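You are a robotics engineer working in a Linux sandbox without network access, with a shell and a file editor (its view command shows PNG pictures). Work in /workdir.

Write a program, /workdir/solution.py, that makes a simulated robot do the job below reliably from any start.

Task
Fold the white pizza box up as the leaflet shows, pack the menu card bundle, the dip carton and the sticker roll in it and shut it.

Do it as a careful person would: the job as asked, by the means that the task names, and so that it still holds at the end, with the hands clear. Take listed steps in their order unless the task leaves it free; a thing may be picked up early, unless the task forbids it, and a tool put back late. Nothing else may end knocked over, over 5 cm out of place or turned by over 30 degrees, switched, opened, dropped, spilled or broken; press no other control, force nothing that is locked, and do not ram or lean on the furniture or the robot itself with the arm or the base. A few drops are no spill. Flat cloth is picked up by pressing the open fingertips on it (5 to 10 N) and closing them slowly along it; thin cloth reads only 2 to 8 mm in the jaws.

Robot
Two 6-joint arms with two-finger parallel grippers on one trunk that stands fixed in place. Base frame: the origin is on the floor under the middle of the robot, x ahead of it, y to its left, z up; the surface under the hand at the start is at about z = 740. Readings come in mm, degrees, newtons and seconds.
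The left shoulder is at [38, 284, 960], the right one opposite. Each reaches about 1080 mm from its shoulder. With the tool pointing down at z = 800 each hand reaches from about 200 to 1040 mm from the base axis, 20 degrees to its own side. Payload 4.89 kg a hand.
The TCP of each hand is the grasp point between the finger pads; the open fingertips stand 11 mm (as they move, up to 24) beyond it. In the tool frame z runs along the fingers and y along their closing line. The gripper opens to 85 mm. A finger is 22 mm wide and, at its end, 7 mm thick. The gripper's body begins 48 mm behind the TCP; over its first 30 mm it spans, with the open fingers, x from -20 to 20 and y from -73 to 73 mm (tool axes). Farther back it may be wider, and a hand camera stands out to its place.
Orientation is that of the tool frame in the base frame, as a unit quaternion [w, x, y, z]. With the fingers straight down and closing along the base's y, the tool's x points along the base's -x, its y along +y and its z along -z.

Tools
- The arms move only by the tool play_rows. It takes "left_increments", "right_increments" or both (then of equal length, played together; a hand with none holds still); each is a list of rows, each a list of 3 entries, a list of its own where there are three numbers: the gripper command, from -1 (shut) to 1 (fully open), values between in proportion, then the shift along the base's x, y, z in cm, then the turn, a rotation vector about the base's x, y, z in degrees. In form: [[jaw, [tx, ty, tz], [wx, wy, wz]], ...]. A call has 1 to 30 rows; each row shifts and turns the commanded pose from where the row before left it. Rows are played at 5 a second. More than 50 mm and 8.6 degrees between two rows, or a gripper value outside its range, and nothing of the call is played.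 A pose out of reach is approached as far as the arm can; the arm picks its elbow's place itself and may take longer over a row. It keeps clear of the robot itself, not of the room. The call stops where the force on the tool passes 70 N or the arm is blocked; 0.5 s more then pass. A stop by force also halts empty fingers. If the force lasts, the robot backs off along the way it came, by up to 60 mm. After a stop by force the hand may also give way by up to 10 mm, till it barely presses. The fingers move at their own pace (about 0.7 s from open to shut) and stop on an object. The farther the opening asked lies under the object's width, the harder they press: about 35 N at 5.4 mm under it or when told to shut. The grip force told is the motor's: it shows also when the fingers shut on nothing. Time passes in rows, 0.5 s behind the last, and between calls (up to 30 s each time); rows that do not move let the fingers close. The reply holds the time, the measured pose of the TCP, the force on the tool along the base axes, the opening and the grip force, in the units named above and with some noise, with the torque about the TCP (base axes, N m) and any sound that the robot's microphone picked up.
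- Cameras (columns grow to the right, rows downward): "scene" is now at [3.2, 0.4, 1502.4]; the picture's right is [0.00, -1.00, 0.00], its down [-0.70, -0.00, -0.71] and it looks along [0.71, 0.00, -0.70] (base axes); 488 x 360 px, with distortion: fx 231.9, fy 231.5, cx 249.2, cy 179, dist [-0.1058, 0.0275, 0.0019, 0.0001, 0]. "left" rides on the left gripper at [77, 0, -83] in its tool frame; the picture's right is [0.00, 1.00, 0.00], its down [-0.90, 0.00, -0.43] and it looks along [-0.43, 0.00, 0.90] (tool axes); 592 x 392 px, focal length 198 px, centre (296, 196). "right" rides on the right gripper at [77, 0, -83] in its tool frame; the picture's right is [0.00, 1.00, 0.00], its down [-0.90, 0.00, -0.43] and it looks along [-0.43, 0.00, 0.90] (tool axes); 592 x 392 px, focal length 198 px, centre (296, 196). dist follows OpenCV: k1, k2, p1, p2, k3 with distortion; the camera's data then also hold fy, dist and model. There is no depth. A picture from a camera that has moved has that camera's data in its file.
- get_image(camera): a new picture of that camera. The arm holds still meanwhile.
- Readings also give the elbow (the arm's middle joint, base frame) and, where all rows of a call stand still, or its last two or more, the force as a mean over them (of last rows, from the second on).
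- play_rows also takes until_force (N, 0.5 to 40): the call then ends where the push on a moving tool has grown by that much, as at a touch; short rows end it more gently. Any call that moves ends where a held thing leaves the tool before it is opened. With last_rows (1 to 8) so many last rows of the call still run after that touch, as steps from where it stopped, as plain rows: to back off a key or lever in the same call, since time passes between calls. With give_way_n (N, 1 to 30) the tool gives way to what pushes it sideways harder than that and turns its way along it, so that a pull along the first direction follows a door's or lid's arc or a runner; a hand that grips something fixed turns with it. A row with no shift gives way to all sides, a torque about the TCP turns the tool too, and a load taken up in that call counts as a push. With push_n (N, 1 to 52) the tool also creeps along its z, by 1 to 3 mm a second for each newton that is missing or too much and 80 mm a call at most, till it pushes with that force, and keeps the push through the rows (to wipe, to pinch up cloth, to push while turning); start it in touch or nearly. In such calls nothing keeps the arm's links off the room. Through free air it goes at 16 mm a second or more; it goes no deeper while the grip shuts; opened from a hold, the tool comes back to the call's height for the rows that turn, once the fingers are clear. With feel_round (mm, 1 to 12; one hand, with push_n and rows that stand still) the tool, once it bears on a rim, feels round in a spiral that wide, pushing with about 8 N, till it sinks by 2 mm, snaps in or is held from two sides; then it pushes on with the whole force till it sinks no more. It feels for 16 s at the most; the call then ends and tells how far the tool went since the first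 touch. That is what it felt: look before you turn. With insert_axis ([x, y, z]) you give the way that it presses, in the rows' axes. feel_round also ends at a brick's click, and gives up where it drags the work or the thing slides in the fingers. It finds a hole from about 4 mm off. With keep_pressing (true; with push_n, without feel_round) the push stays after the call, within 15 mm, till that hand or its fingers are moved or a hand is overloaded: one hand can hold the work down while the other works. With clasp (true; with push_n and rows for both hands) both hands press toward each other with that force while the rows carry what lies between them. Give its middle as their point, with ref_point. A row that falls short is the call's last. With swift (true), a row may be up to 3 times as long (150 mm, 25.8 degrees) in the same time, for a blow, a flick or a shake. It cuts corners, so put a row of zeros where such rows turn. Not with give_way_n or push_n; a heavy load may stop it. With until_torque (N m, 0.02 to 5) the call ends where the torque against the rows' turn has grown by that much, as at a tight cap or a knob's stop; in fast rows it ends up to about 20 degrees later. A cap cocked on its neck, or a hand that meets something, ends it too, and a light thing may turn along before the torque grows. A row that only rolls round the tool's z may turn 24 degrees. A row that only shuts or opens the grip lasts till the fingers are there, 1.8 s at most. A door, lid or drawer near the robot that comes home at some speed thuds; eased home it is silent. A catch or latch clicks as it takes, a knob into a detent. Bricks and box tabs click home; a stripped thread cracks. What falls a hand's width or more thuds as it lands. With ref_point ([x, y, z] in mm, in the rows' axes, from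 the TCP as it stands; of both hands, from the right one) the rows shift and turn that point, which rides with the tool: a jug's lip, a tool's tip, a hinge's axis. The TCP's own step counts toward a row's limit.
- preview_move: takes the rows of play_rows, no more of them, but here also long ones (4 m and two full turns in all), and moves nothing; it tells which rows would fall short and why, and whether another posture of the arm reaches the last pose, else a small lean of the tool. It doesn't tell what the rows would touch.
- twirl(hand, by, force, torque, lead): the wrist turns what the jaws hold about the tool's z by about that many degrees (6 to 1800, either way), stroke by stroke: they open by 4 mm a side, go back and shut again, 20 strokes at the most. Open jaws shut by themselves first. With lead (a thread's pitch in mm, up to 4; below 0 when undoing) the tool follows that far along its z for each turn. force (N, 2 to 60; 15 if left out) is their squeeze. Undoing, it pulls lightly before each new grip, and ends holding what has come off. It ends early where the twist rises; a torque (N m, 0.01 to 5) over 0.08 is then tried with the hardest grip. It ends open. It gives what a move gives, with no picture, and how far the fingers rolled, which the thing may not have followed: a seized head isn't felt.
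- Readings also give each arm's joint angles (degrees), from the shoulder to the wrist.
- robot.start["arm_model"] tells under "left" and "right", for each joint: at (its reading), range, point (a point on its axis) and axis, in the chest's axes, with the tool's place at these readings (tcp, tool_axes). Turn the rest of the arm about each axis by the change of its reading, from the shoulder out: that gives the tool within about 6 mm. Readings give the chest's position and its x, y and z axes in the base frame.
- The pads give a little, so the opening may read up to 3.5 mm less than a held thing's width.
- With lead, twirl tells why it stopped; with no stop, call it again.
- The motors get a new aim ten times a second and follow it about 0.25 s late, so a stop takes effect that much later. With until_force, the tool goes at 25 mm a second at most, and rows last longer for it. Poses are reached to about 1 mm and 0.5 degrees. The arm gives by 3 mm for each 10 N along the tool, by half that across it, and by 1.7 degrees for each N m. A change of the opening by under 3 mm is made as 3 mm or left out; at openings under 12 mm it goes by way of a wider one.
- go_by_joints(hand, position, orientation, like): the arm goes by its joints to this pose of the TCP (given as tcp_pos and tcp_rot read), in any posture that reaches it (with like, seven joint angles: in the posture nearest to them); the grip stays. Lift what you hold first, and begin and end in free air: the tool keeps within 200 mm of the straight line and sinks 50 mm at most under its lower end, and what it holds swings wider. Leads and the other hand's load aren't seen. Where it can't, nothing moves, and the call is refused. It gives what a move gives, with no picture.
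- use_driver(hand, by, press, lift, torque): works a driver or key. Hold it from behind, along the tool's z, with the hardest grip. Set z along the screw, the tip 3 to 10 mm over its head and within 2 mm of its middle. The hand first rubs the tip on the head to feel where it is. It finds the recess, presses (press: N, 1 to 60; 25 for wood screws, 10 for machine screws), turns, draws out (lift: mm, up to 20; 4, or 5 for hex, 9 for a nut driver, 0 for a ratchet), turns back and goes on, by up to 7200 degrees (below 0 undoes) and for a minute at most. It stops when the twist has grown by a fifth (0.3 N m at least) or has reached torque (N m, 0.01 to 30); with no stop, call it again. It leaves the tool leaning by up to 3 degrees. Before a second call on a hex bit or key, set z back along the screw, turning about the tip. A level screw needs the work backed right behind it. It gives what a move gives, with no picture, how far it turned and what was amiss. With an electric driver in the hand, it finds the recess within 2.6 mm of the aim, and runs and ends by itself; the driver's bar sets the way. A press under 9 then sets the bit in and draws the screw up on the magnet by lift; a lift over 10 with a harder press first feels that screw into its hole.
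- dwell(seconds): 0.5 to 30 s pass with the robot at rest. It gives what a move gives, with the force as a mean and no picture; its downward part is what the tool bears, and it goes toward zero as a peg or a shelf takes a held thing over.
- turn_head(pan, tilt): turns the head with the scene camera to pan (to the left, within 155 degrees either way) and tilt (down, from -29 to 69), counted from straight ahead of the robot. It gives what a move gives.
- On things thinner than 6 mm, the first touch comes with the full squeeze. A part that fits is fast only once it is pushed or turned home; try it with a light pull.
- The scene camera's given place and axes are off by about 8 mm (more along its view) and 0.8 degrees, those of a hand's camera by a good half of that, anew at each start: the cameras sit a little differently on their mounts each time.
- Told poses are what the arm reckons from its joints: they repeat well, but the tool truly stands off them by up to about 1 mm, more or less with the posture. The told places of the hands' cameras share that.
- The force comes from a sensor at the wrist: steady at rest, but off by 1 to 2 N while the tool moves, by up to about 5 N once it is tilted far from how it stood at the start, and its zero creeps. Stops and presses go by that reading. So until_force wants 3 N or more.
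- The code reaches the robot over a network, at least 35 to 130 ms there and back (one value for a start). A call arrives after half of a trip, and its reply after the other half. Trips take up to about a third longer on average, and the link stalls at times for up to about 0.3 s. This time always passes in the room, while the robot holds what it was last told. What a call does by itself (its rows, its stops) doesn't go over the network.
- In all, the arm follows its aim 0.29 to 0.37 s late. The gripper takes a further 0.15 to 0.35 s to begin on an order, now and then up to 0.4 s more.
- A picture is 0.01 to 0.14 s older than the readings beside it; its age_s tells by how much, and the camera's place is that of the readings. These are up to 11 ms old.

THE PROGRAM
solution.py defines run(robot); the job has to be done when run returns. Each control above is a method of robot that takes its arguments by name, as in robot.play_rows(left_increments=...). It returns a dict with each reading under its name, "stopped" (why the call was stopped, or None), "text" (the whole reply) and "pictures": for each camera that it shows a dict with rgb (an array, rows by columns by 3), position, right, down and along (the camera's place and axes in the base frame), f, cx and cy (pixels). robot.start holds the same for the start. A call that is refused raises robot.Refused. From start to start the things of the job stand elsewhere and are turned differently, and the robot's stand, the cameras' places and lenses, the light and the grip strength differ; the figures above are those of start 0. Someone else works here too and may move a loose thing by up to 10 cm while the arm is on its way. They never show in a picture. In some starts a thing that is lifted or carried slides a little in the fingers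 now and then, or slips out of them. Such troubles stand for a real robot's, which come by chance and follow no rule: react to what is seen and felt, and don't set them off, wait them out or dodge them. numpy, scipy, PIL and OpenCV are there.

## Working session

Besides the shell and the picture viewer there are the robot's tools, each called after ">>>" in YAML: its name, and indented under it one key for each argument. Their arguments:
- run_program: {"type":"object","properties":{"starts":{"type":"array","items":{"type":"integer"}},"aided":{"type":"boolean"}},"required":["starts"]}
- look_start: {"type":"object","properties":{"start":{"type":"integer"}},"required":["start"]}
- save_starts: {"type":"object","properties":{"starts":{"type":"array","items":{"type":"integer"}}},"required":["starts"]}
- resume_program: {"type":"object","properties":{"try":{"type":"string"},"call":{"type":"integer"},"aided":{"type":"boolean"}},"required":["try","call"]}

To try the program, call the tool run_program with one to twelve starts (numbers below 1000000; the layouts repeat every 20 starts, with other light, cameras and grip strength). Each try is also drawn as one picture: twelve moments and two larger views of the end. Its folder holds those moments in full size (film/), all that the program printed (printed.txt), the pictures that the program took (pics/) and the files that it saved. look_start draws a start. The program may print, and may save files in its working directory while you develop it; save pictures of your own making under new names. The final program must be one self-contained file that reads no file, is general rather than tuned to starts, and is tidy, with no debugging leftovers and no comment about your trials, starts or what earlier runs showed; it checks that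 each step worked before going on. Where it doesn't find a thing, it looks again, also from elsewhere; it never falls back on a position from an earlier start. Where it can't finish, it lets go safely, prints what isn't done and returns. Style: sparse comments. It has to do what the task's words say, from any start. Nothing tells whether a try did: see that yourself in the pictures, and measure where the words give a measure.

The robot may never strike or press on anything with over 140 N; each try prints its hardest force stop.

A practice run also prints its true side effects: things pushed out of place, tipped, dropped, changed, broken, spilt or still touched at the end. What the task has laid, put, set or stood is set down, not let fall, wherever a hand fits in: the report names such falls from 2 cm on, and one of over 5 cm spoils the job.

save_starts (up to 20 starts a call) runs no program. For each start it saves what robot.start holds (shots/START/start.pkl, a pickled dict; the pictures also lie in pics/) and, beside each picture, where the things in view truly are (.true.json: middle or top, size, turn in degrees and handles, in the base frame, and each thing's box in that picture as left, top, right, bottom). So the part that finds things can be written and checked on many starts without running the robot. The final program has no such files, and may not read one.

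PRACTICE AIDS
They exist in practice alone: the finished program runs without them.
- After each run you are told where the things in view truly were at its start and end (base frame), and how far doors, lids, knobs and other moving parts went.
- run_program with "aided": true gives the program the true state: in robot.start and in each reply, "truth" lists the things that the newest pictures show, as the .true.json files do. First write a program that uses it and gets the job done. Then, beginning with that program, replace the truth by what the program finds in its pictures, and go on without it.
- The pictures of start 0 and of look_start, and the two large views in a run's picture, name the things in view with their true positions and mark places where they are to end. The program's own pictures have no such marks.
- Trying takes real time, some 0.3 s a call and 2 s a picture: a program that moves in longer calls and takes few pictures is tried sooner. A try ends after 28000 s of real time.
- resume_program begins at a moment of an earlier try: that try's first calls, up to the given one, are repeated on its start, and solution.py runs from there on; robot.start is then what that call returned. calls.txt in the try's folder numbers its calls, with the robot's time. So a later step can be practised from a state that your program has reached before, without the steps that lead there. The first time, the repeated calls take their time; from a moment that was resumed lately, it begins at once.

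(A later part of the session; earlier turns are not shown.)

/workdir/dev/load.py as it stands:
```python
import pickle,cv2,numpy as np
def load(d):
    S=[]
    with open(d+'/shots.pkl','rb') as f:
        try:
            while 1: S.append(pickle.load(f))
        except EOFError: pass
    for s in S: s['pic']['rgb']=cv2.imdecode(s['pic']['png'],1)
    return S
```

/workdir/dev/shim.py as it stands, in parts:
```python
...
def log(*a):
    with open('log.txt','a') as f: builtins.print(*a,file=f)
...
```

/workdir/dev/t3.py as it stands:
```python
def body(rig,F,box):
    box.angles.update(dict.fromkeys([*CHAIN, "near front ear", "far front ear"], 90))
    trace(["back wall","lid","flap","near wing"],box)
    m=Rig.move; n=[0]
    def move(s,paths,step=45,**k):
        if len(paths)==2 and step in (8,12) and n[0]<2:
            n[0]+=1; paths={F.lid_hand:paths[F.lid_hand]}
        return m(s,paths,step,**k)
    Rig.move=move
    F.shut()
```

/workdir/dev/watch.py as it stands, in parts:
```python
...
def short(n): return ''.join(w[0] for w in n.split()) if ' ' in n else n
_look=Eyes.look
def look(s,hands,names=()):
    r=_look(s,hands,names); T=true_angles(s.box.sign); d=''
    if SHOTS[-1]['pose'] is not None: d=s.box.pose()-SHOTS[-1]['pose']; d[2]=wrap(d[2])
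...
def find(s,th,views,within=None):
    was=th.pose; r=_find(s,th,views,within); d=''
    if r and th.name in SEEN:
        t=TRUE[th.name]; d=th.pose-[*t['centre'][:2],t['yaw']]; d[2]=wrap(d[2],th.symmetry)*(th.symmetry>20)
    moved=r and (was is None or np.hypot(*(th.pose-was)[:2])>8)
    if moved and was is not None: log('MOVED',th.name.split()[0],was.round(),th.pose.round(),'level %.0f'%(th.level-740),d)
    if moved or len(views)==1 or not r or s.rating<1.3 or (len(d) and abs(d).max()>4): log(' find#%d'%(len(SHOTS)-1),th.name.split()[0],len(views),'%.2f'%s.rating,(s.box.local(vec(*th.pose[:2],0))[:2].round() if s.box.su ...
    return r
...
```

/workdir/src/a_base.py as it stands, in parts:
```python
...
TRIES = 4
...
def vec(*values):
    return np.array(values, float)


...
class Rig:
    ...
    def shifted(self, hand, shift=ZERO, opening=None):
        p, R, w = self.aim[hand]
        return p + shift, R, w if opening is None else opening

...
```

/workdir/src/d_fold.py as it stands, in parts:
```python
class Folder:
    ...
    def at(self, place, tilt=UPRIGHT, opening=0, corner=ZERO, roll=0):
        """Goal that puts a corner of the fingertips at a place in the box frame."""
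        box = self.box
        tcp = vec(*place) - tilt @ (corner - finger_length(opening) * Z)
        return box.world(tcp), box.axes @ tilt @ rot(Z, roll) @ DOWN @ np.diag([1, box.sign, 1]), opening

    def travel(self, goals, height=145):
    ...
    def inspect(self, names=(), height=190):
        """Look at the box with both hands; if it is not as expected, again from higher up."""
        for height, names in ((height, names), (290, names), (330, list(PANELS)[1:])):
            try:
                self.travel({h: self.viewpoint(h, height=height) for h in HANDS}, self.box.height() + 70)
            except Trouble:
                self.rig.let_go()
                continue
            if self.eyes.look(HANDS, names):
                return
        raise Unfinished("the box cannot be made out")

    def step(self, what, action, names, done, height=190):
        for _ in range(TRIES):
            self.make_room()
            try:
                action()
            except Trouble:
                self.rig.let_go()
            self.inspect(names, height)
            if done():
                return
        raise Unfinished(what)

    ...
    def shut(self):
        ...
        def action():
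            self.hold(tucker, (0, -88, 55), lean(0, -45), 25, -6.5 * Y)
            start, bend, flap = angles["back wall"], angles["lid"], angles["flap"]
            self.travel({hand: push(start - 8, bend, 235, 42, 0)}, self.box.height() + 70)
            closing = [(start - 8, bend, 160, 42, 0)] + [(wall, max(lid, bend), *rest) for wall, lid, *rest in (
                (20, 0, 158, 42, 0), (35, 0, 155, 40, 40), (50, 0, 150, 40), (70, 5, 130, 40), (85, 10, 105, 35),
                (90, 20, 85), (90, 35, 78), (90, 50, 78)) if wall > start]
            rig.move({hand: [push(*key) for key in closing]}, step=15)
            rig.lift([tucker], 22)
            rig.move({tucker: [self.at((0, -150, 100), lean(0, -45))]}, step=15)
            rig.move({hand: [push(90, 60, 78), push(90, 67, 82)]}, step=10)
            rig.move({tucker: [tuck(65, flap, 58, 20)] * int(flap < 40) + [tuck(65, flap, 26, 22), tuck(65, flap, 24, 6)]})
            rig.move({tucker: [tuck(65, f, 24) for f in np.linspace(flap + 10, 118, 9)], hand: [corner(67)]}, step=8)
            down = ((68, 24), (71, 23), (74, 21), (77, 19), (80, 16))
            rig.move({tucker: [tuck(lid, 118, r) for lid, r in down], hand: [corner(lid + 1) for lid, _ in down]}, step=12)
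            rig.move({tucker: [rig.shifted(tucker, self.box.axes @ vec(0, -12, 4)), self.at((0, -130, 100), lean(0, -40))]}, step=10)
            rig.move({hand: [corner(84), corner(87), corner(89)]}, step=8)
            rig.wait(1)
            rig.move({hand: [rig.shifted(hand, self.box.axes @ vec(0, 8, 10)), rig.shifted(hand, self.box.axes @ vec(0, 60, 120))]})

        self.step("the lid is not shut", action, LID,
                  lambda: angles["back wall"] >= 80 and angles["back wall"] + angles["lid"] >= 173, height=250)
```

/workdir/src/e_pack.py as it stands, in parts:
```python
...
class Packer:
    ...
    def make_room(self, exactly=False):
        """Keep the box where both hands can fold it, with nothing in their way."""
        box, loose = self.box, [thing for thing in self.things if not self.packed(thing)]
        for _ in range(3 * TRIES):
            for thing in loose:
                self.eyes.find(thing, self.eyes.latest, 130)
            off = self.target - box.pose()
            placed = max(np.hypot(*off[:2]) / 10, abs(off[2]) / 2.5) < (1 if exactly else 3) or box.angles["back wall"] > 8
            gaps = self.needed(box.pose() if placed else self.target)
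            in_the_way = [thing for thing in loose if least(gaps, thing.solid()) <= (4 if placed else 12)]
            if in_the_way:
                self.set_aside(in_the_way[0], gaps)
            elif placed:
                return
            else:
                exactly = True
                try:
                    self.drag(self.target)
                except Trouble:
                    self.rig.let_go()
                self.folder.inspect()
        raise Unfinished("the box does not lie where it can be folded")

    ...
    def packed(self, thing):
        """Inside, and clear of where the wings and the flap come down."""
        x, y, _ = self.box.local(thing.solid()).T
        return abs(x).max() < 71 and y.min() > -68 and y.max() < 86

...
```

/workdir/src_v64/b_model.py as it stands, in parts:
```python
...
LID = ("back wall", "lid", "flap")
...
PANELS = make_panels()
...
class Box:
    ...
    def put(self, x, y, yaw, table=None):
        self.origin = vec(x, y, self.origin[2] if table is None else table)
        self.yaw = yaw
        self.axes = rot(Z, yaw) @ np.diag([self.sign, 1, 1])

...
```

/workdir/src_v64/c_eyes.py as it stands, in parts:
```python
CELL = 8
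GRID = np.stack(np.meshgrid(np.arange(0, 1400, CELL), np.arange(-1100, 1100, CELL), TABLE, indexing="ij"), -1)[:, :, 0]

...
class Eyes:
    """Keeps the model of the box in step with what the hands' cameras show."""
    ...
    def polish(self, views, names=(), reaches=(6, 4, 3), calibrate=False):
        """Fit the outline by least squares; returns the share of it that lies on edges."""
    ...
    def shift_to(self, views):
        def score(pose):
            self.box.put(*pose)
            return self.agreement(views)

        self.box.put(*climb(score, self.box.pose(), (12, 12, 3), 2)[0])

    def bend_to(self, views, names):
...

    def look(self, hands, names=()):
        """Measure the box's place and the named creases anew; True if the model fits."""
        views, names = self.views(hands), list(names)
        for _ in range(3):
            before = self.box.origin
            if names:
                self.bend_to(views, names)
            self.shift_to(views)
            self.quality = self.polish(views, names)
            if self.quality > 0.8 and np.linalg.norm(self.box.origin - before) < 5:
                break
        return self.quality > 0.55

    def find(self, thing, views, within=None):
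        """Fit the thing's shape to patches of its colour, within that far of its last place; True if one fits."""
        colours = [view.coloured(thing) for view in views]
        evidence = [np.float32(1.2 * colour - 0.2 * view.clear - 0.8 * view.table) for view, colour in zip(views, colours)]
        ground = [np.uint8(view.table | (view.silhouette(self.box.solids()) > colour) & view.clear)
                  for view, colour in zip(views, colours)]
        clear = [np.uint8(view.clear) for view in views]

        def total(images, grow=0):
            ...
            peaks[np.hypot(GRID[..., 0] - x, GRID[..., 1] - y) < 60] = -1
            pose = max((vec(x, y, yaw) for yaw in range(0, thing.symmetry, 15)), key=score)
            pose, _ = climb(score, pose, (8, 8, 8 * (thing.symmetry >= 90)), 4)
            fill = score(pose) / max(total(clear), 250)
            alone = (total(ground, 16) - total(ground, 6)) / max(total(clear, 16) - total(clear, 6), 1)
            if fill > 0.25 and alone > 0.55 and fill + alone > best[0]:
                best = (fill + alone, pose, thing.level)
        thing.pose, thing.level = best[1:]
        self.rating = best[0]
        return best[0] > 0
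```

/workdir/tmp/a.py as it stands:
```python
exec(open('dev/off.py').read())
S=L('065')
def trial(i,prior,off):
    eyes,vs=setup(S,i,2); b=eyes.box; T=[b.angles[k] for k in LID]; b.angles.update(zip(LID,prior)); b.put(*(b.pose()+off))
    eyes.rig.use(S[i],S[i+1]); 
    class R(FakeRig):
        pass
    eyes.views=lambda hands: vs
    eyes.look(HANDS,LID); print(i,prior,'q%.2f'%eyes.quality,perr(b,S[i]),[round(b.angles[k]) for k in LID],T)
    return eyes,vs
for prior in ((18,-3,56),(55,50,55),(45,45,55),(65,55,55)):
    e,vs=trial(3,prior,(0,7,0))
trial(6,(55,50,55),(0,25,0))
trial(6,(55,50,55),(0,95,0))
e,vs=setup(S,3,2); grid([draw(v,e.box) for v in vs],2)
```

View /workdir/tmp/m.png

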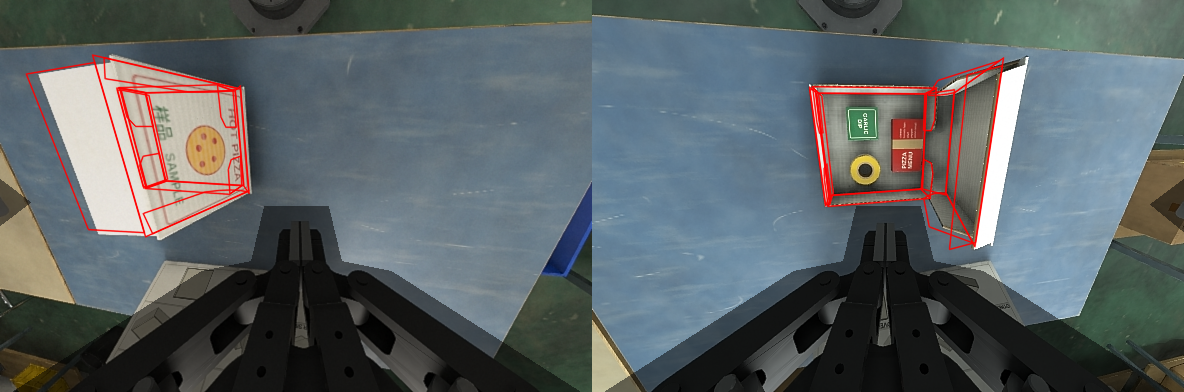

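```bash
cd /workdir && cat runs/05[3-9]*/log.txt runs/064*/log.txt | grep -o "look#[0-9]* t[0-9]* q[0-9.]*" | sed 's/.*q//' | sort | uniq -c | head -22 | tr '\n' ' '; cat dev/reg.py; python - <<'E'
def sub(f,a,b):
    s=open(f).read(); assert s.count(a)==1,(f,a,s.count(a)); open(f,'w').write(s.replace(a,b))
s=open('src/c_eyes.py').read()
a=s.index('    def look(self, hands, names=()):'); b=s.index('    def find(self, thing')
s=s[:a]+'''    def fit(self, views, names):
        for _ in range(3):
            before = self.box.origin
            if names:
                self.bend_to(views, names)
            self.shift_to(views)
            quality = self.polish(views, names)
            if quality > 0.8 and np.linalg.norm(self.box.origin - before) < 5:
                break
        return quality

    def look(self, hands, names=()):
        """Measure the box's place and the named creases anew; True if the model fits."""
        box, views, fits = self.box, self.views(hands), []
        pose, angles, along = box.pose(), dict(box.angles), box.axes[:, 1]
        for shift in (0, -30, 30, -65, 65, -100):
            box.put(*pose + shift * along)
            box.angles.update(angles)
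            fits.append((self.fit(views, list(names)), -abs(shift), shift, box.pose(), dict(box.angles)))
            if fits[-1][0] > 0.85:
                break
        quality, _, _, *best = max(fits)
        if quality > GOOD_FIT:
            pose, angles = best
        box.put(*pose)
        box.angles.update(angles)
        return quality > GOOD_FIT

'''+s[b:]
s=s.replace("        self.rating = best[0]\n","").replace("CELL = 8\n","GOOD_FIT = 0.65\nCELL = 8\n").rstrip()+"\n\n\n"
open('src/c_eyes.py','w').write(s)
sub('src/d_fold.py','''rig.shifted(hand, self.box.axes @ vec(0, 60, 120))]})
''','''rig.shifted(hand, self.box.axes @ vec(0, 60, 120))]})
            # A lid that has not caught springs back to about here.
            angles.update(zip(LID, (54, 50, 55)))
''')
s=open('dev/watch.py').read()
s=s.replace('''_look=Eyes.look
def look(s,hands,names=()):
    r=_look(s,hands,names);''','''_fit=Eyes.fit
def fit(s,*a):
    q=_fit(s,*a); s.qs.append(q); return q
Eyes.fit=fit
_look=Eyes.look
def look(s,hands,names=()):
    s.qs=[]; r=_look(s,hands,names); s.quality=max(s.qs)
    if len(s.qs)>1: log('RESTARTS',np.round(s.qs,2).tolist())
    pass;''')
s=s.replace("or s.rating<1.3 ","").replace("'%.2f'%s.rating","'%.2f'%(2*r)")
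open('dev/watch.py','w').write(s)
s=open('dev/off.py').read()
s+='''
_fit=Eyes.fit
def fit(s,*a):
    q=_fit(s,*a); s.qs.append(q); s.quality=max(s.qs); return q
Eyes.fit=fit
_look=Eyes.look
def look(s,*a): s.qs=[]; return _look(s,*a)
Eyes.look=look
'''
open('dev/off.py','w').write(s)
E
cat >> tmp/a.py <<'E'
trial(13,(50,50,55),(0,80,0)); trial(6,(18,-3,55),(30,60,4))
for d in sorted(glob.glob('runs/064_*')):
    S=load(d); trial(len(S)-2,(54,50,55),(0,5,0))
E
time python tmp/a.py
```

```text
      1 0.75       1 0.84       1 0.85       1 0.87       4 0.88       5 0.89      12 0.90      10 0.91      17 0.92      36 0.93      36 0.94      53 0.95      64 0.96     103 0.97      58 0.98      53 0.99       4 1.00 """replays the logged two-hand looks of aided runs; prints the poor ones"""
exec(open('dev/off.py').read())
from multiprocessing import Pool
cv2.setNumThreads(1)
def short(n): return ''.join(w[0] for w in n.split()) if ' ' in n else n
def one(run):
    S=L(run); out=[]; Q=[]
    for line in open(f'runs/{run}/log.txt'):
        m=re.match(r'look#(\d+) t\d+ q([\d.]+).*\](.*)',line)
        if not m: continue
        i=int(m.group(1)); n=2 if i+1<len(S) and S[i+1]['hand']!=S[i]['hand'] and abs(S[i+1]['t']-S[i]['t'])<1 else 1
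        keys=re.findall(r'([a-z]+)-?\d',m.group(3)); names=[]
        for k in keys:
            c=[p for p in PANELS if short(p)==k]
            names.append(c[-1] if k=='fw' and (keys==['fw'] or 'front wall' in names) else c[0])
        eyes,vs=setup(S,i,n); box=eyes.box; T=dict(box.angles)
        box.put(*box.pose()+(3,-4,1)); box.angles.update(dict.fromkeys(names,0)); eyes.views=lambda h:vs
        eyes.look(HANDS,names); e=perr(box,S[i]); Q.append(eyes.quality)
        bad=[f'{short(k)}{box.angles[k]:.0f}({T[k]:.0f})' for k in names if abs(box.angles[k]-T[k])>6 and k not in CHAIN[1:]]
        if bad or abs(e).max()>1.8 or eyes.quality<0.8: out.append(f'  #{i} n{n} q{eyes.quality:.2f} {e} '+' '.join(bad))
    return '\n'.join([f'{run} {len(Q)} looks, mean q {np.mean(Q):.2f}']+out)
if __name__=='__main__':
    with Pool(6) as p: print('\n'.join(p.map(one,sys.argv[1:])))
3 (18, -3, 56) q0.91 [ 0.1  0.3 -0.4] [52, 49, 46] [55.7, 49.7, 46.9]
3 (55, 50, 55) q0.91 [ 0.1  0.3 -0.4] [52, 49, 46] [55.7, 49.7, 46.9]
3 (45, 45, 55) q0.91 [ 0.1  0.3 -0.4] [52, 49, 46] [55.7, 49.7, 46.9]
3 (65, 55, 55) q0.91 [ 0.1  0.3 -0.4] [52, 49, 46] [55.7, 49.7, 46.9]
6 (55, 50, 55) q0.96 [-0.4 -0.  -0.2] [50, 49, 58] [50.4, 49.1, 58.5]
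6 (55, 50, 55) q0.96 [-0.4 -0.  -0.2] [50, 49, 58] [50.4, 49.1, 58.5]
13 (50, 50, 55) q0.92 [-0.9  0.   0. ] [18, 48, 56] [18.6, 46.8, 58.5]
6 (18, -3, 55) q0.96 [-0.4 -0.  -0.2] [50, 49, 58] [50.4, 49.1, 58.5]
58 (54, 50, 55) q0.86 [-0.5  0.1  0. ] [88, 89, 69] [87.6, 91.3, 88.3]
66 (54, 50, 55) q0.90 [-0.1  0.6  0.1] [87, 89, 70] [87.6, 91.0, 88.5]
61 (54, 50, 55) q0.91 [-0.1 -0.1 -0.2] [87, 89, 96] [87.5, 90.6, 88.8]
58 (54, 50, 55) q0.91 [-0.2  0.1 -0.1] [87, 89, 70] [87.6, 91.2, 88.4]
58 (54, 50, 55) q0.90 [ 0.1 -0.1  0. ] [86, 90, 70] [87.6, 92.3, 87.4]
63 (54, 50, 55) q0.89 [0.7 0.3 0.4] [86, 90, 71] [87.6, 91.0, 88.5]
real	0m41.764s
user	0m39.932s
sys	0m0.491s
```

```bash
cd /workdir && dev/res.py 064_start36 688 'body(rig,F,box)' dev/t3.py
```

```text
1372 solution.py
['357 688.5 s get_image', '358 688.5 s get_image']
```

>>> resume_program:
  try: "064_start36"
  call: 358
  aided: true

```text
start 36: the program ran to its end; ended at 887 s after 118 calls; force stops 0; side effects: none; picture: runs/066_start36/film.png
truly, at the start (base frame, mm): white pizza box middle [656.0, 1.0, 741.0], turned 2.0 degrees; menu card bundle middle [650.0, 486.0, 749.0], turned 155.0 degrees; white pizza box inside top [656.0, 3.0, 743.0], turned 2.0 degrees; dip carton middle [657.0, -266.0, 752.0], turned 23.0 degrees; sticker roll middle [626.0, -421.0, 751.0], turned 28.0 degrees; white pizza box lid middle [647.0, 232.0, 741.0], turned to 0.0 degrees (shut 90.0, open 0.0); white pizza box right lid wing middle [750.0, 240.0, 741.0], turned to 0.0 degrees (shut 90.0, open 0.0); white pizza box back wall middle [652.0, 120.0, 741.0], turned to -0.0 degrees (shut 90.0, open 0.0); white pizza box right back ear middle [765.0, 123.0, 741.0], turned to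 0.0 degrees (shut 90.0, open 0.0); white pizza box lid flap middle [643.0, 341.0, 741.0], turned to 0.0 degrees (shut 90.0, open 0.0); white pizza box left lid wing middle [545.0, 232.0, 741.0], turned to 0.0 degrees (shut 90.0, open 0.0); white pizza box left back ear middle [539.0, 115.0, 741.0], turned to 0.0 degrees (shut 90.0, open 0.0); white pizza box right side middle [769.0, 6.0, 741.0], turned to 0.0 degrees (shut 90.0, open 0.0); white pizza box inner wall middle [663.0, -176.0, 741.0], turned to -0.0 degrees (shut 90.0, open 0.0); leaflet middle [1006.0, 95.0, 873.0], turned -87.0 degrees; white pizza box left side middle [543.0, -3.0, 741.0], turned to 0.0 degrees (shut 90.0, open 0.0)
truly, at the end (base frame, mm): white pizza box middle [618.0, -57.0, 741.0], turned 0.0 degrees; menu card bundle middle [857.0, -21.0, 749.0], turned -178.0 degrees; white pizza box inside top [618.0, -55.0, 743.0], turned 0.0 degrees; dip carton middle [581.0, -84.0, 755.0], turned 0.0 degrees; sticker roll middle [658.0, -83.0, 754.0], turned 25.0 degrees; white pizza box lid flap middle [619.0, 14.0, 939.0], turned to 50.1 degrees (shut 90.0, open 0.0); white pizza box right lid wing middle [697.0, 37.0, 844.0], turned to 100.9 degrees (shut 90.0, open 0.0); white pizza box lid middle [619.0, 58.0, 847.0], turned to 81.6 degrees (shut 90.0, open 0.0); white pizza box left lid wing middle [541.0, 38.0, 844.0], turned to 101.3 degrees (shut 90.0, open 0.0); white pizza box wall top middle [618.0, -146.0, 794.0], turned to 90.7 degrees (shut 90.0, open 0.0); white pizza box right side middle [705.0, -58.0, 768.0], turned to 89.2 degrees (shut 90.0, open 0.0); white pizza box inner wall middle [618.0, -142.0, 768.0], turned to 88.5 degrees (shut 90.0, open 0.0); white pizza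 box front wall middle [618.0, -149.0, 768.0], turned to 89.5 degrees (shut 90.0, open 0.0); white pizza box right back ear middle [677.0, 24.0, 768.0], turned to 103.5 degrees (shut 90.0, open 0.0); white pizza box left side middle [532.0, -56.0, 768.0], turned to 89.2 degrees (shut 90.0, open 0.0); white pizza box left back ear middle [561.0, 25.0, 768.0], turned to 103.5 degrees (shut 90.0, open 0.0)
truly, parts that move: white pizza box lid turns from 90 (shut) to 0 (open) degrees: 0 at the start, -2.7 to 127.1 on the way, 81.6 at the end; white pizza box right lid wing turns from 90 (shut) to 0 (open) degrees: 0 at the start, 0 to 114.4 on the way, 100.9 at the end; white pizza box back wall turns from 90 (shut) to 0 (open) degrees: -0 at the start, -0.1 to 90.5 on the way, 24.9 at the end; white pizza box right back ear turns from 90 (shut) to 0 (open) degrees: 0 at the start, 0 to 172 on the way, 103.5 at the end; white pizza box lid flap turns from 90 (shut) to 0 (open) degrees: 0 at the start, 0 to 71.3 on the way, 50.1 at the end; white pizza box left lid wing turns from 90 (shut) to 0 (open) degrees: 0 at the start, 0 to 114.4 on the way, 101.3 at the end; white pizza box left back ear turns from 90 (shut) to 0 (open) degrees: 0 at the start, 0 to 172 on the way, 103.5 at the end; white pizza box right side turns from 90 (shut) to 0 (open) degrees: 0 at the start, 0 to 89.8 on the way, 89.2 at the end
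```

```bash
cd /workdir && dev/last | tail -n +18 | cut -c1-150 | head -48
```

```text
t720 l [ 0 52 37] F[1 1 6] w85 bw=90 lid=86 flap=41 nw=101 box [ 0 -9] -0
t723 l [ -1 113 154] F[2 1 0] w85 bw=55 lid=52 flap=47 nw=101 box [ 0 -9] -0
t725 l [ 34 240 274] F[ 1 -1 0] w0 r [ 36 -30 250] F[0 1 0] w0 bw=55 lid=50 flap=47 nw=101 box [-1 -9] 0
look#3 t725 q0.94 [616. 17. 0.] [-0.1 -0.2 -0.2] bw52(51) lid49(50) flap46(47)
t729 r [ 35 -195 239] F[ 0 0 -1] w0 bw=51 lid=50 flap=47 nw=101 box [0 0] 0
t732 l [ 0 53 99] F[-2 -8 32] w86 bw=-0 lid=114 flap=71 nw=112 box [ 0 -4] 0
 find#5 menu 1 0.00 None 
TROUBLE the menu card bundle is gone
t734 l [ 0 53 99] F[-2 -9 31] w86 bw=-0 lid=114 flap=71 nw=113 box [ 0 -4] 0
 grip left 85 85.5 0.1 z99.2 [-2. -9.2 31.3]
t735 l [ -1 56 160] F[ 0 -1 0] w85 bw=26 lid=79 flap=59 nw=102 box [-1 -4] -0
t737 l [ 35 240 284] F[1 0 0] w0 r [ 36 -30 239] F[ 0 0 -1] w0 bw=26 lid=60 flap=59 nw=101 box [-1 -4] -0
RESTARTS [0.22, 0.22, 0.21, 0.21, 0.21, 0.22]
look#6 t737 q0.22 [616. 17. 0.] [1. 4.2 0.1]
t740 l [ 35 240 291] F[ 1 -1 0] w0 r [ 35 -30 290] F[ 0 1 -1] w0 bw=26 lid=60 flap=59 nw=101 box [-1 -4] -0
RESTARTS [0.29, 0.28, 0.28, 0.28, 0.28, 0.28]
look#8 t740 q0.29 [616. 17. 0.] [1. 4.2 0.1]
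t743 l [ 35 240 331] F[ 1 -1 0] w0 r [ 35 -30 330] F[ 0 1 -1] w0 bw=26 lid=60 flap=59 nw=101 box [-1 -4] -0
look#10 t742 q0.95 [614. 14. 0.] [-0.9 1.4 0. ] fw88(90) wt42(91) iw19(88) bw20(26) lid58(60) flap94(59) ns90(90) nfe82(90) nbe97(88) nw125(101) fs87(
MOVED menu [615. 72. 0.] [614. 39. 182.] level 3 [-1.5 0. 0. ]
 find#11 menu 2 2.00 [-0. 25.] [-1.5 0. 0. ]
t748 r [ 35 -286 197] F[0 1 0] w0 bw=19 lid=60 flap=59 nw=101 box [ 1 -1] 0
t751 l [ 1 24 86] F[0 0 0] w85 bw=19 lid=60 flap=59 nw=101 box [ 1 -1] 0
 find#12 menu 1 2.00 [ 1. 24.] [ 0. -0.5 -2.5]
t753 l [ 2 24 58] F[1 0 0] w78 bw=19 lid=60 flap=59 nw=101 box [ 1 -1] 0
t756 l [ 2 24 13] F[0 0 0] w78 bw=15 lid=63 flap=59 nw=101 box [ 1 -1] 0
t759 l [ 2 24 6] F[0 0 0] w55 bw=15 lid=63 flap=59 nw=101 box [ 1 -1] 0
 grip left 51.0 54.9 20.2 z5.9 [0.4 0.1 0.2]
t764 l [242 -36 17] F[0 0 0] w55 bw=15 lid=59 flap=59 nw=101 box [ 1 -1] -0
t765 l [243 -36 10] F[ 1 0 -1] w55 bw=15 lid=59 flap=59 nw=101 box [ 1 -1] -0
t767 l [243 -36 3] F[0 0 0] w55 bw=15 lid=59 flap=59 nw=101 box [ 1 -1] -0
t769 l [243 -36 5] F[0 0 1] w63 bw=15 lid=59 flap=59 nw=101 box [ 1 -1] -0
 grip left 62.9 62.9 0.2 z5.1 [ 0.4 -0.4 0.8]
t770 l [238 -34 80] F[0 0 0] w63 bw=15 lid=59 flap=59 nw=101 box [ 1 -1] -0
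t773 l [ 35 240 241] F[1 0 0] w0 r [ 35 -30 197] F[ 0 1 -2] w0 bw=15 lid=59 flap=59 nw=101 box [ 1 -1] -0
RESTARTS [0.67, 0.67, 0.67, 0.67, 0.66, 0.66]
look#13 t773 q0.67 [614. 15. -0.] [-0.4 2.7 -0.5]
t776 l [ 35 240 241] F[1 0 0] w0 bw=15 lid=59 flap=59 nw=101 box [ 0 -3] 0
t778 r [ 0 -84 80] F[ 0 0 -1] w0 bw=15 lid=59 flap=59 nw=101 box [ 0 -3] 0
t781 r [ 0 -84 58] F[0 0 0] w0 bw=15 lid=58 flap=59 nw=101 box [ 0 -3] 0
t783 r [ 0 -84 57] F[-4 2 26] w0 bw=15 lid=58 flap=59 nw=101 box [ 0 -3] 0
t784 l [ 34 240 242] F[1 0 0] w0 bw=15 lid=58 flap=59 nw=101 box [ 0 -3] 0
RESTARTS [0.66, 0.67, 0.66, 0.66, 0.66, 0.66]
look#15 t783 q0.67 [615. 16. -0.] [-0. 3.5 -0.4]
t787 l [ 0 228 229] F[ 2 1 -1] w0 bw=15 lid=58 flap=59 nw=101 box [ 0 -3] 0
t793 l [ 0 68 73] F[1 1 0] w85 bw=43 lid=106 flap=58 nw=113 box [ 0 -3] 0
t794 r [ -2 -85 68] F[-1 1 -1] w0 bw=44 lid=106 flap=58 nw=113 box [ 1 -4] 0
t795 r [ 0 -150 100] F[-1 1 -2] w0 bw=44 lid=106 flap=58 nw=113 box [ 1 -4] 0
```

```bash
cd /workdir && python - <<'E'
def sub(f,a,b):
    s=open(f).read(); assert s.count(a)==1,(f,a,s.count(a)); open(f,'w').write(s.replace(a,b))
D='src/d_fold.py'
sub(D,'''    def step(self, what, action, names, done, height=190):
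        for _ in range(TRIES):
            self.make_room()
''','''    def step(self, what, action, names, done, packed=False):
        for _ in range(TRIES):
            if not packed:
                self.make_room()
''')
sub(D,'''            self.inspect(names, height)
''','''            self.inspect(names, 250 if packed else 190)
''')
sub(D,'>= 173, height=250)','>= 173, packed=True)')
sub(D,'''((height, names), (290, names), (330, list(PANELS)[1:]))''','''((height, names), (290, dict.fromkeys([*names, *LID])), (330, list(PANELS)[1:]))''')
E='src/e_pack.py'
sub(E,'''        box, loose = self.box, [thing for thing in self.things if not self.packed(thing)]
        for _ in range(3 * TRIES):
            for thing in loose:
''','''        box = self.box
        for _ in range(3 * TRIES):
            for thing in self.things:
''')
sub(E,'''[thing for thing in loose if least''','''[thing for thing in self.things if least''')
E
dev/res.py 064_start36 688 'body(rig,F,box)' dev/t3.py
```

```text
1373 solution.py
['357 688.5 s get_image', '358 688.5 s get_image']
```

>>> resume_program:
  try: "064_start36"
  call: 358
  aided: true

```text
start 36: the program ran to its end; ended at 850 s after 90 calls; force stops 0; side effects: none; picture: runs/067_start36/film.png
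truly, at the start (base frame, mm): white pizza box middle [656.0, 1.0, 741.0], turned 2.0 degrees; menu card bundle middle [650.0, 486.0, 749.0], turned 155.0 degrees; white pizza box inside top [656.0, 3.0, 743.0], turned 2.0 degrees; dip carton middle [657.0, -266.0, 752.0], turned 23.0 degrees; sticker roll middle [626.0, -421.0, 751.0], turned 28.0 degrees; white pizza box lid middle [647.0, 232.0, 741.0], turned to 0.0 degrees (shut 90.0, open 0.0); white pizza box right lid wing middle [750.0, 240.0, 741.0], turned to 0.0 degrees (shut 90.0, open 0.0); white pizza box back wall middle [652.0, 120.0, 741.0], turned to -0.0 degrees (shut 90.0, open 0.0); white pizza box right back ear middle [765.0, 123.0, 741.0], turned to 0.0 degrees (shut 90.0, open 0.0); white pizza box lid flap middle [643.0, 341.0, 741.0], turned to 0.0 degrees (shut 90.0, open 0.0); white pizza box left lid wing middle [545.0, 232.0, 741.0], turned to 0.0 degrees (shut 90.0, open 0.0); white pizza box left back ear middle [539.0, 115.0, 741.0], turned to 0.0 degrees (shut 90.0, open 0.0); white pizza box right side middle [769.0, 6.0, 741.0], turned to 0.0 degrees (shut 90.0, open 0.0); white pizza box inner wall middle [663.0, -176.0, 741.0], turned to -0.0 degrees (shut 90.0, open 0.0); leaflet middle [1006.0, 95.0, 873.0], turned -87.0 degrees; white pizza box left side middle [543.0, -3.0, 741.0], turned to 0.0 degrees (shut 90.0, open 0.0)
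truly, at the end (base frame, mm): white pizza box middle [624.0, -286.0, 741.0], turned 2.0 degrees; menu card bundle middle [623.0, -239.0, 752.0], turned -177.0 degrees; white pizza box inside top [624.0, -284.0, 743.0], turned 2.0 degrees; dip carton middle [585.0, -300.0, 755.0], turned 4.0 degrees; sticker roll middle [664.0, -294.0, 754.0], turned 28.0 degrees; white pizza box lid flap middle [622.0, -209.0, 961.0], turned to 58.6 degrees (shut 90.0, open 0.0); white pizza box lid middle [621.0, -175.0, 868.0], turned to 49.0 degrees (shut 90.0, open 0.0); white pizza box left lid wing middle [543.0, -197.0, 868.0], turned to 101.2 degrees (shut 90.0, open 0.0); white pizza box back wall middle [621.0, -178.0, 762.0], turned to 50.3 degrees (shut 90.0, open 0.0); white pizza box right side middle [710.0, -284.0, 768.0], turned to 91.4 degrees (shut 90.0, open 0.0); white pizza box left back ear middle [565.0, -199.0, 767.0], turned to 88.4 degrees (shut 90.0, open 0.0); white pizza box wall top middle [626.0, -375.0, 794.0], turned to 91.3 degrees (shut 90.0, open 0.0); white pizza box left side middle [538.0, -288.0, 768.0], turned to 91.4 degrees (shut 90.0, open 0.0); white pizza box inner wall middle [626.0, -371.0, 768.0], turned to 87.9 degrees (shut 90.0, open 0.0); white pizza box front wall middle [626.0, -378.0, 768.0], turned to 89.5 degrees (shut 90.0, open 0.0); leaflet middle [1006.0, 95.0, 873.0], turned -87.0 degrees
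truly, parts that move: white pizza box lid turns from 90 (shut) to 0 (open) degrees: 0 at the start, -2.7 to 86 on the way, 49 at the end; white pizza box right lid wing turns from 90 (shut) to 0 (open) degrees: 0 at the start, 0 to 109.3 on the way, 100.8 at the end; white pizza box back wall turns from 90 (shut) to 0 (open) degrees: -0 at the start, -0 to 90.5 on the way, 50.3 at the end; white pizza box right back ear turns from 90 (shut) to 0 (open) degrees: 0 at the start, 0 to 107.5 on the way, 88.4 at the end; white pizza box lid flap turns from 90 (shut) to 0 (open) degrees: 0 at the start, 0 to 88.8 on the way, 58.6 at the end; white pizza box left lid wing turns from 90 (shut) to 0 (open) degrees: 0 at the start, 0 to 109.2 on the way, 101.2 at the end; white pizza box left back ear turns from 90 (shut) to 0 (open) degrees: 0 at the start, 0 to 107.9 on the way, 88.4 at the end; white pizza box right side turns from 90 (shut) to 0 (open) degrees: 0 at the start, 0 to 91.5 on the way, 91.4 at the end
```

```bash
cd /workdir && dev/last | tail -n +20 | cut -c1-150 | head -40
```

```text
t725 l [ 35 240 274] F[ 1 -1 0] w0 r [ 36 -29 250] F[ 0 1 -1] w0 bw=56 lid=50 flap=47 nw=101 box [ 0 -8] 0
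look#3 t725 q0.93 [616. 18. 1.] [ 0.1 0.3 -0.1] bw52(56) lid48(50) flap46(47)
t728 l [ 34 240 284] F[1 0 0] w0 bw=56 lid=50 flap=47 nw=101 box [0 0] 0
t730 r [ 1 -83 79] F[-1 1 -2] w0 bw=56 lid=50 flap=47 nw=101 box [0 0] 0
t732 r [ 1 -83 59] F[ 0 1 -1] w0 bw=56 lid=50 flap=47 nw=101 box [0 0] 0
t734 r [ 1 -83 57] F[ 1 5 25] w0 bw=51 lid=50 flap=47 nw=101 box [0 0] 0
t735 l [ 34 240 285] F[ 1 -1 0] w0 bw=51 lid=50 flap=47 nw=101 box [0 0] 0
t737 l [ -1 127 269] F[2 2 0] w0 bw=51 lid=50 flap=47 nw=101 box [ 0 -1] -0
t742 l [ 4 81 107] F[ 1 21 50] w87 bw=67 lid=60 flap=47 nw=109 box [ 0 -1] 0
t742 r [ -1 -84 66] F[-1 1 -1] w0 bw=67 lid=59 flap=47 nw=107 box [ -1 -39] 0
t744 r [ -1 -150 100] F[-1 1 -1] w0 bw=66 lid=59 flap=47 nw=107 box [ -1 -40] 0
t746 l [-1 60 64] F[2 2 1] w85 bw=66 lid=58 flap=47 nw=105 box [ 0 -70] 0
t747 r [ 0 -96 118] F[ 0 0 -1] w0 bw=65 lid=58 flap=47 nw=103 box [ 0 -71] 0
t749 r [ 0 -72 96] F[ 0 -2 0] w0 l [-1 54 67] F[1 4 2] w86 bw=59 lid=58 flap=80 nw=101 box [ 0 -77] 0
t751 r [ 0 -81 61] F[ 0 1 -1] w0 l [ 0 53 46] F[2 2 1] w85 bw=58 lid=63 flap=80 nw=101 box [ 0 -95] 0
t753 r [ 0 -130 100] F[-1 1 -2] w0 bw=58 lid=62 flap=59 nw=101 box [ 0 -95] 0
t755 l [ 0 53 35] F[2 2 2] w85 bw=58 lid=62 flap=59 nw=101 box [ 1 -101] 1
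t758 l [ -1 112 154] F[ 2 1 -1] w85 bw=58 lid=49 flap=59 nw=101 box [ 1 -101] 1
t760 l [ 34 240 274] F[ 1 -1 0] w0 r [ 35 -30 251] F[-1 1 -1] w0 bw=50 lid=49 flap=59 nw=101 box [ 1 -101] 0
RESTARTS [0.31, 0.44, 0.32, 0.53, 0.45, 0.95]
look#6 t760 q0.95 [619. -83. 1.] [ 0.2 -0.7 -0.3] bw49(50) lid49(49) flap57(59)
t771 l [ 35 240 277] F[1 0 0] w0 bw=50 lid=49 flap=59 nw=101 box [0 1] 0
t773 r [ 0 -83 80] F[ 0 1 -2] w0 bw=50 lid=49 flap=59 nw=101 box [0 1] 0
t776 r [ 0 -83 59] F[ 0 1 -1] w0 bw=50 lid=49 flap=59 nw=101 box [0 1] 0
t777 r [ 0 -83 57] F[-4 5 25] w0 bw=50 lid=49 flap=59 nw=101 box [0 1] 0
t778 l [ 34 240 277] F[ 0 -1 0] w0 bw=50 lid=49 flap=59 nw=101 box [0 1] 0
t781 l [ 0 134 268] F[2 2 0] w0 bw=50 lid=49 flap=59 nw=101 box [0 1] 0
t786 l [ 3 79 97] F[ 2 17 30] w81 bw=65 lid=60 flap=58 nw=103 box [ 0 -1] -0
t787 r [ -2 -84 67] F[ 0 0 -2] w0 bw=65 lid=58 flap=58 nw=102 box [ -1 -40] 0
t788 r [ 0 -150 100] F[ 0 1 -2] w0 bw=65 lid=58 flap=58 nw=101 box [ -1 -44] 0
t791 l [ 0 60 64] F[2 1 0] w85 bw=65 lid=58 flap=58 nw=101 box [ 0 -72] 0
t792 r [ 0 -96 114] F[ 0 1 -1] w0 bw=64 lid=58 flap=58 nw=101 box [ 0 -72] 0
t795 r [ 0 -72 96] F[ 0 -1 -1] w0 l [ 0 54 67] F[1 4 1] w86 bw=59 lid=58 flap=86 nw=101 box [ 0 -78] 0
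t796 r [ 0 -81 61] F[ 0 1 -1] w0 l [-1 53 45] F[2 1 1] w85 bw=58 lid=62 flap=59 nw=101 box [ 0 -96] 0
t799 r [ -1 -130 101] F[-1 1 -2] w0 bw=58 lid=62 flap=59 nw=101 box [ 0 -96] 0
t800 l [ 0 53 35] F[2 3 2] w85 bw=58 lid=62 flap=58 nw=101 box [ 0 -101] 0
t803 l [ -1 112 154] F[ 2 1 -1] w85 bw=50 lid=49 flap=58 nw=101 box [ 0 -102] 0
t806 l [ 34 240 274] F[ 1 -1 0] w0 r [ 35 -29 251] F[0 1 0] w0 bw=50 lid=49 flap=58 nw=101 box [ 0 -102] 0
RESTARTS [0.49, 0.44, 0.45, 0.57, 0.43, 0.91]
look#9 t805 q0.91 [ 622. -185. 1.] [ 0.3 -0.4 -0.3] bw49(50) lid49(49) flap16(58)
```

```bash
cd /workdir && ls && wc -l src/*.py && cat dev/build
```

```text
dev
pics
runs
shots
solution.py
src
src_v59
src_v64
start0
tmp
  209 src/a_base.py
  127 src/b_model.py
  266 src/c_eyes.py
  358 src/d_fold.py
  287 src/e_pack.py
 1247 total
#!/bin/bash
# dev/build [extra files]: final parts, then dev logging if any file is given ("-" = logging only)
cd /workdir; cat src/a_base.py src/b_model.py src/c_eyes.py src/d_fold.py src/e_pack.py > solution.py
if [ $# -gt 0 ]; then cat dev/shim.py dev/watch.py >> solution.py; for f in "$@"; do [ "$f" != - ] && cat $f >> solution.py; done; fi
python -c "import ast;ast.parse(open('solution.py').read())"; wc -l solution.py
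```

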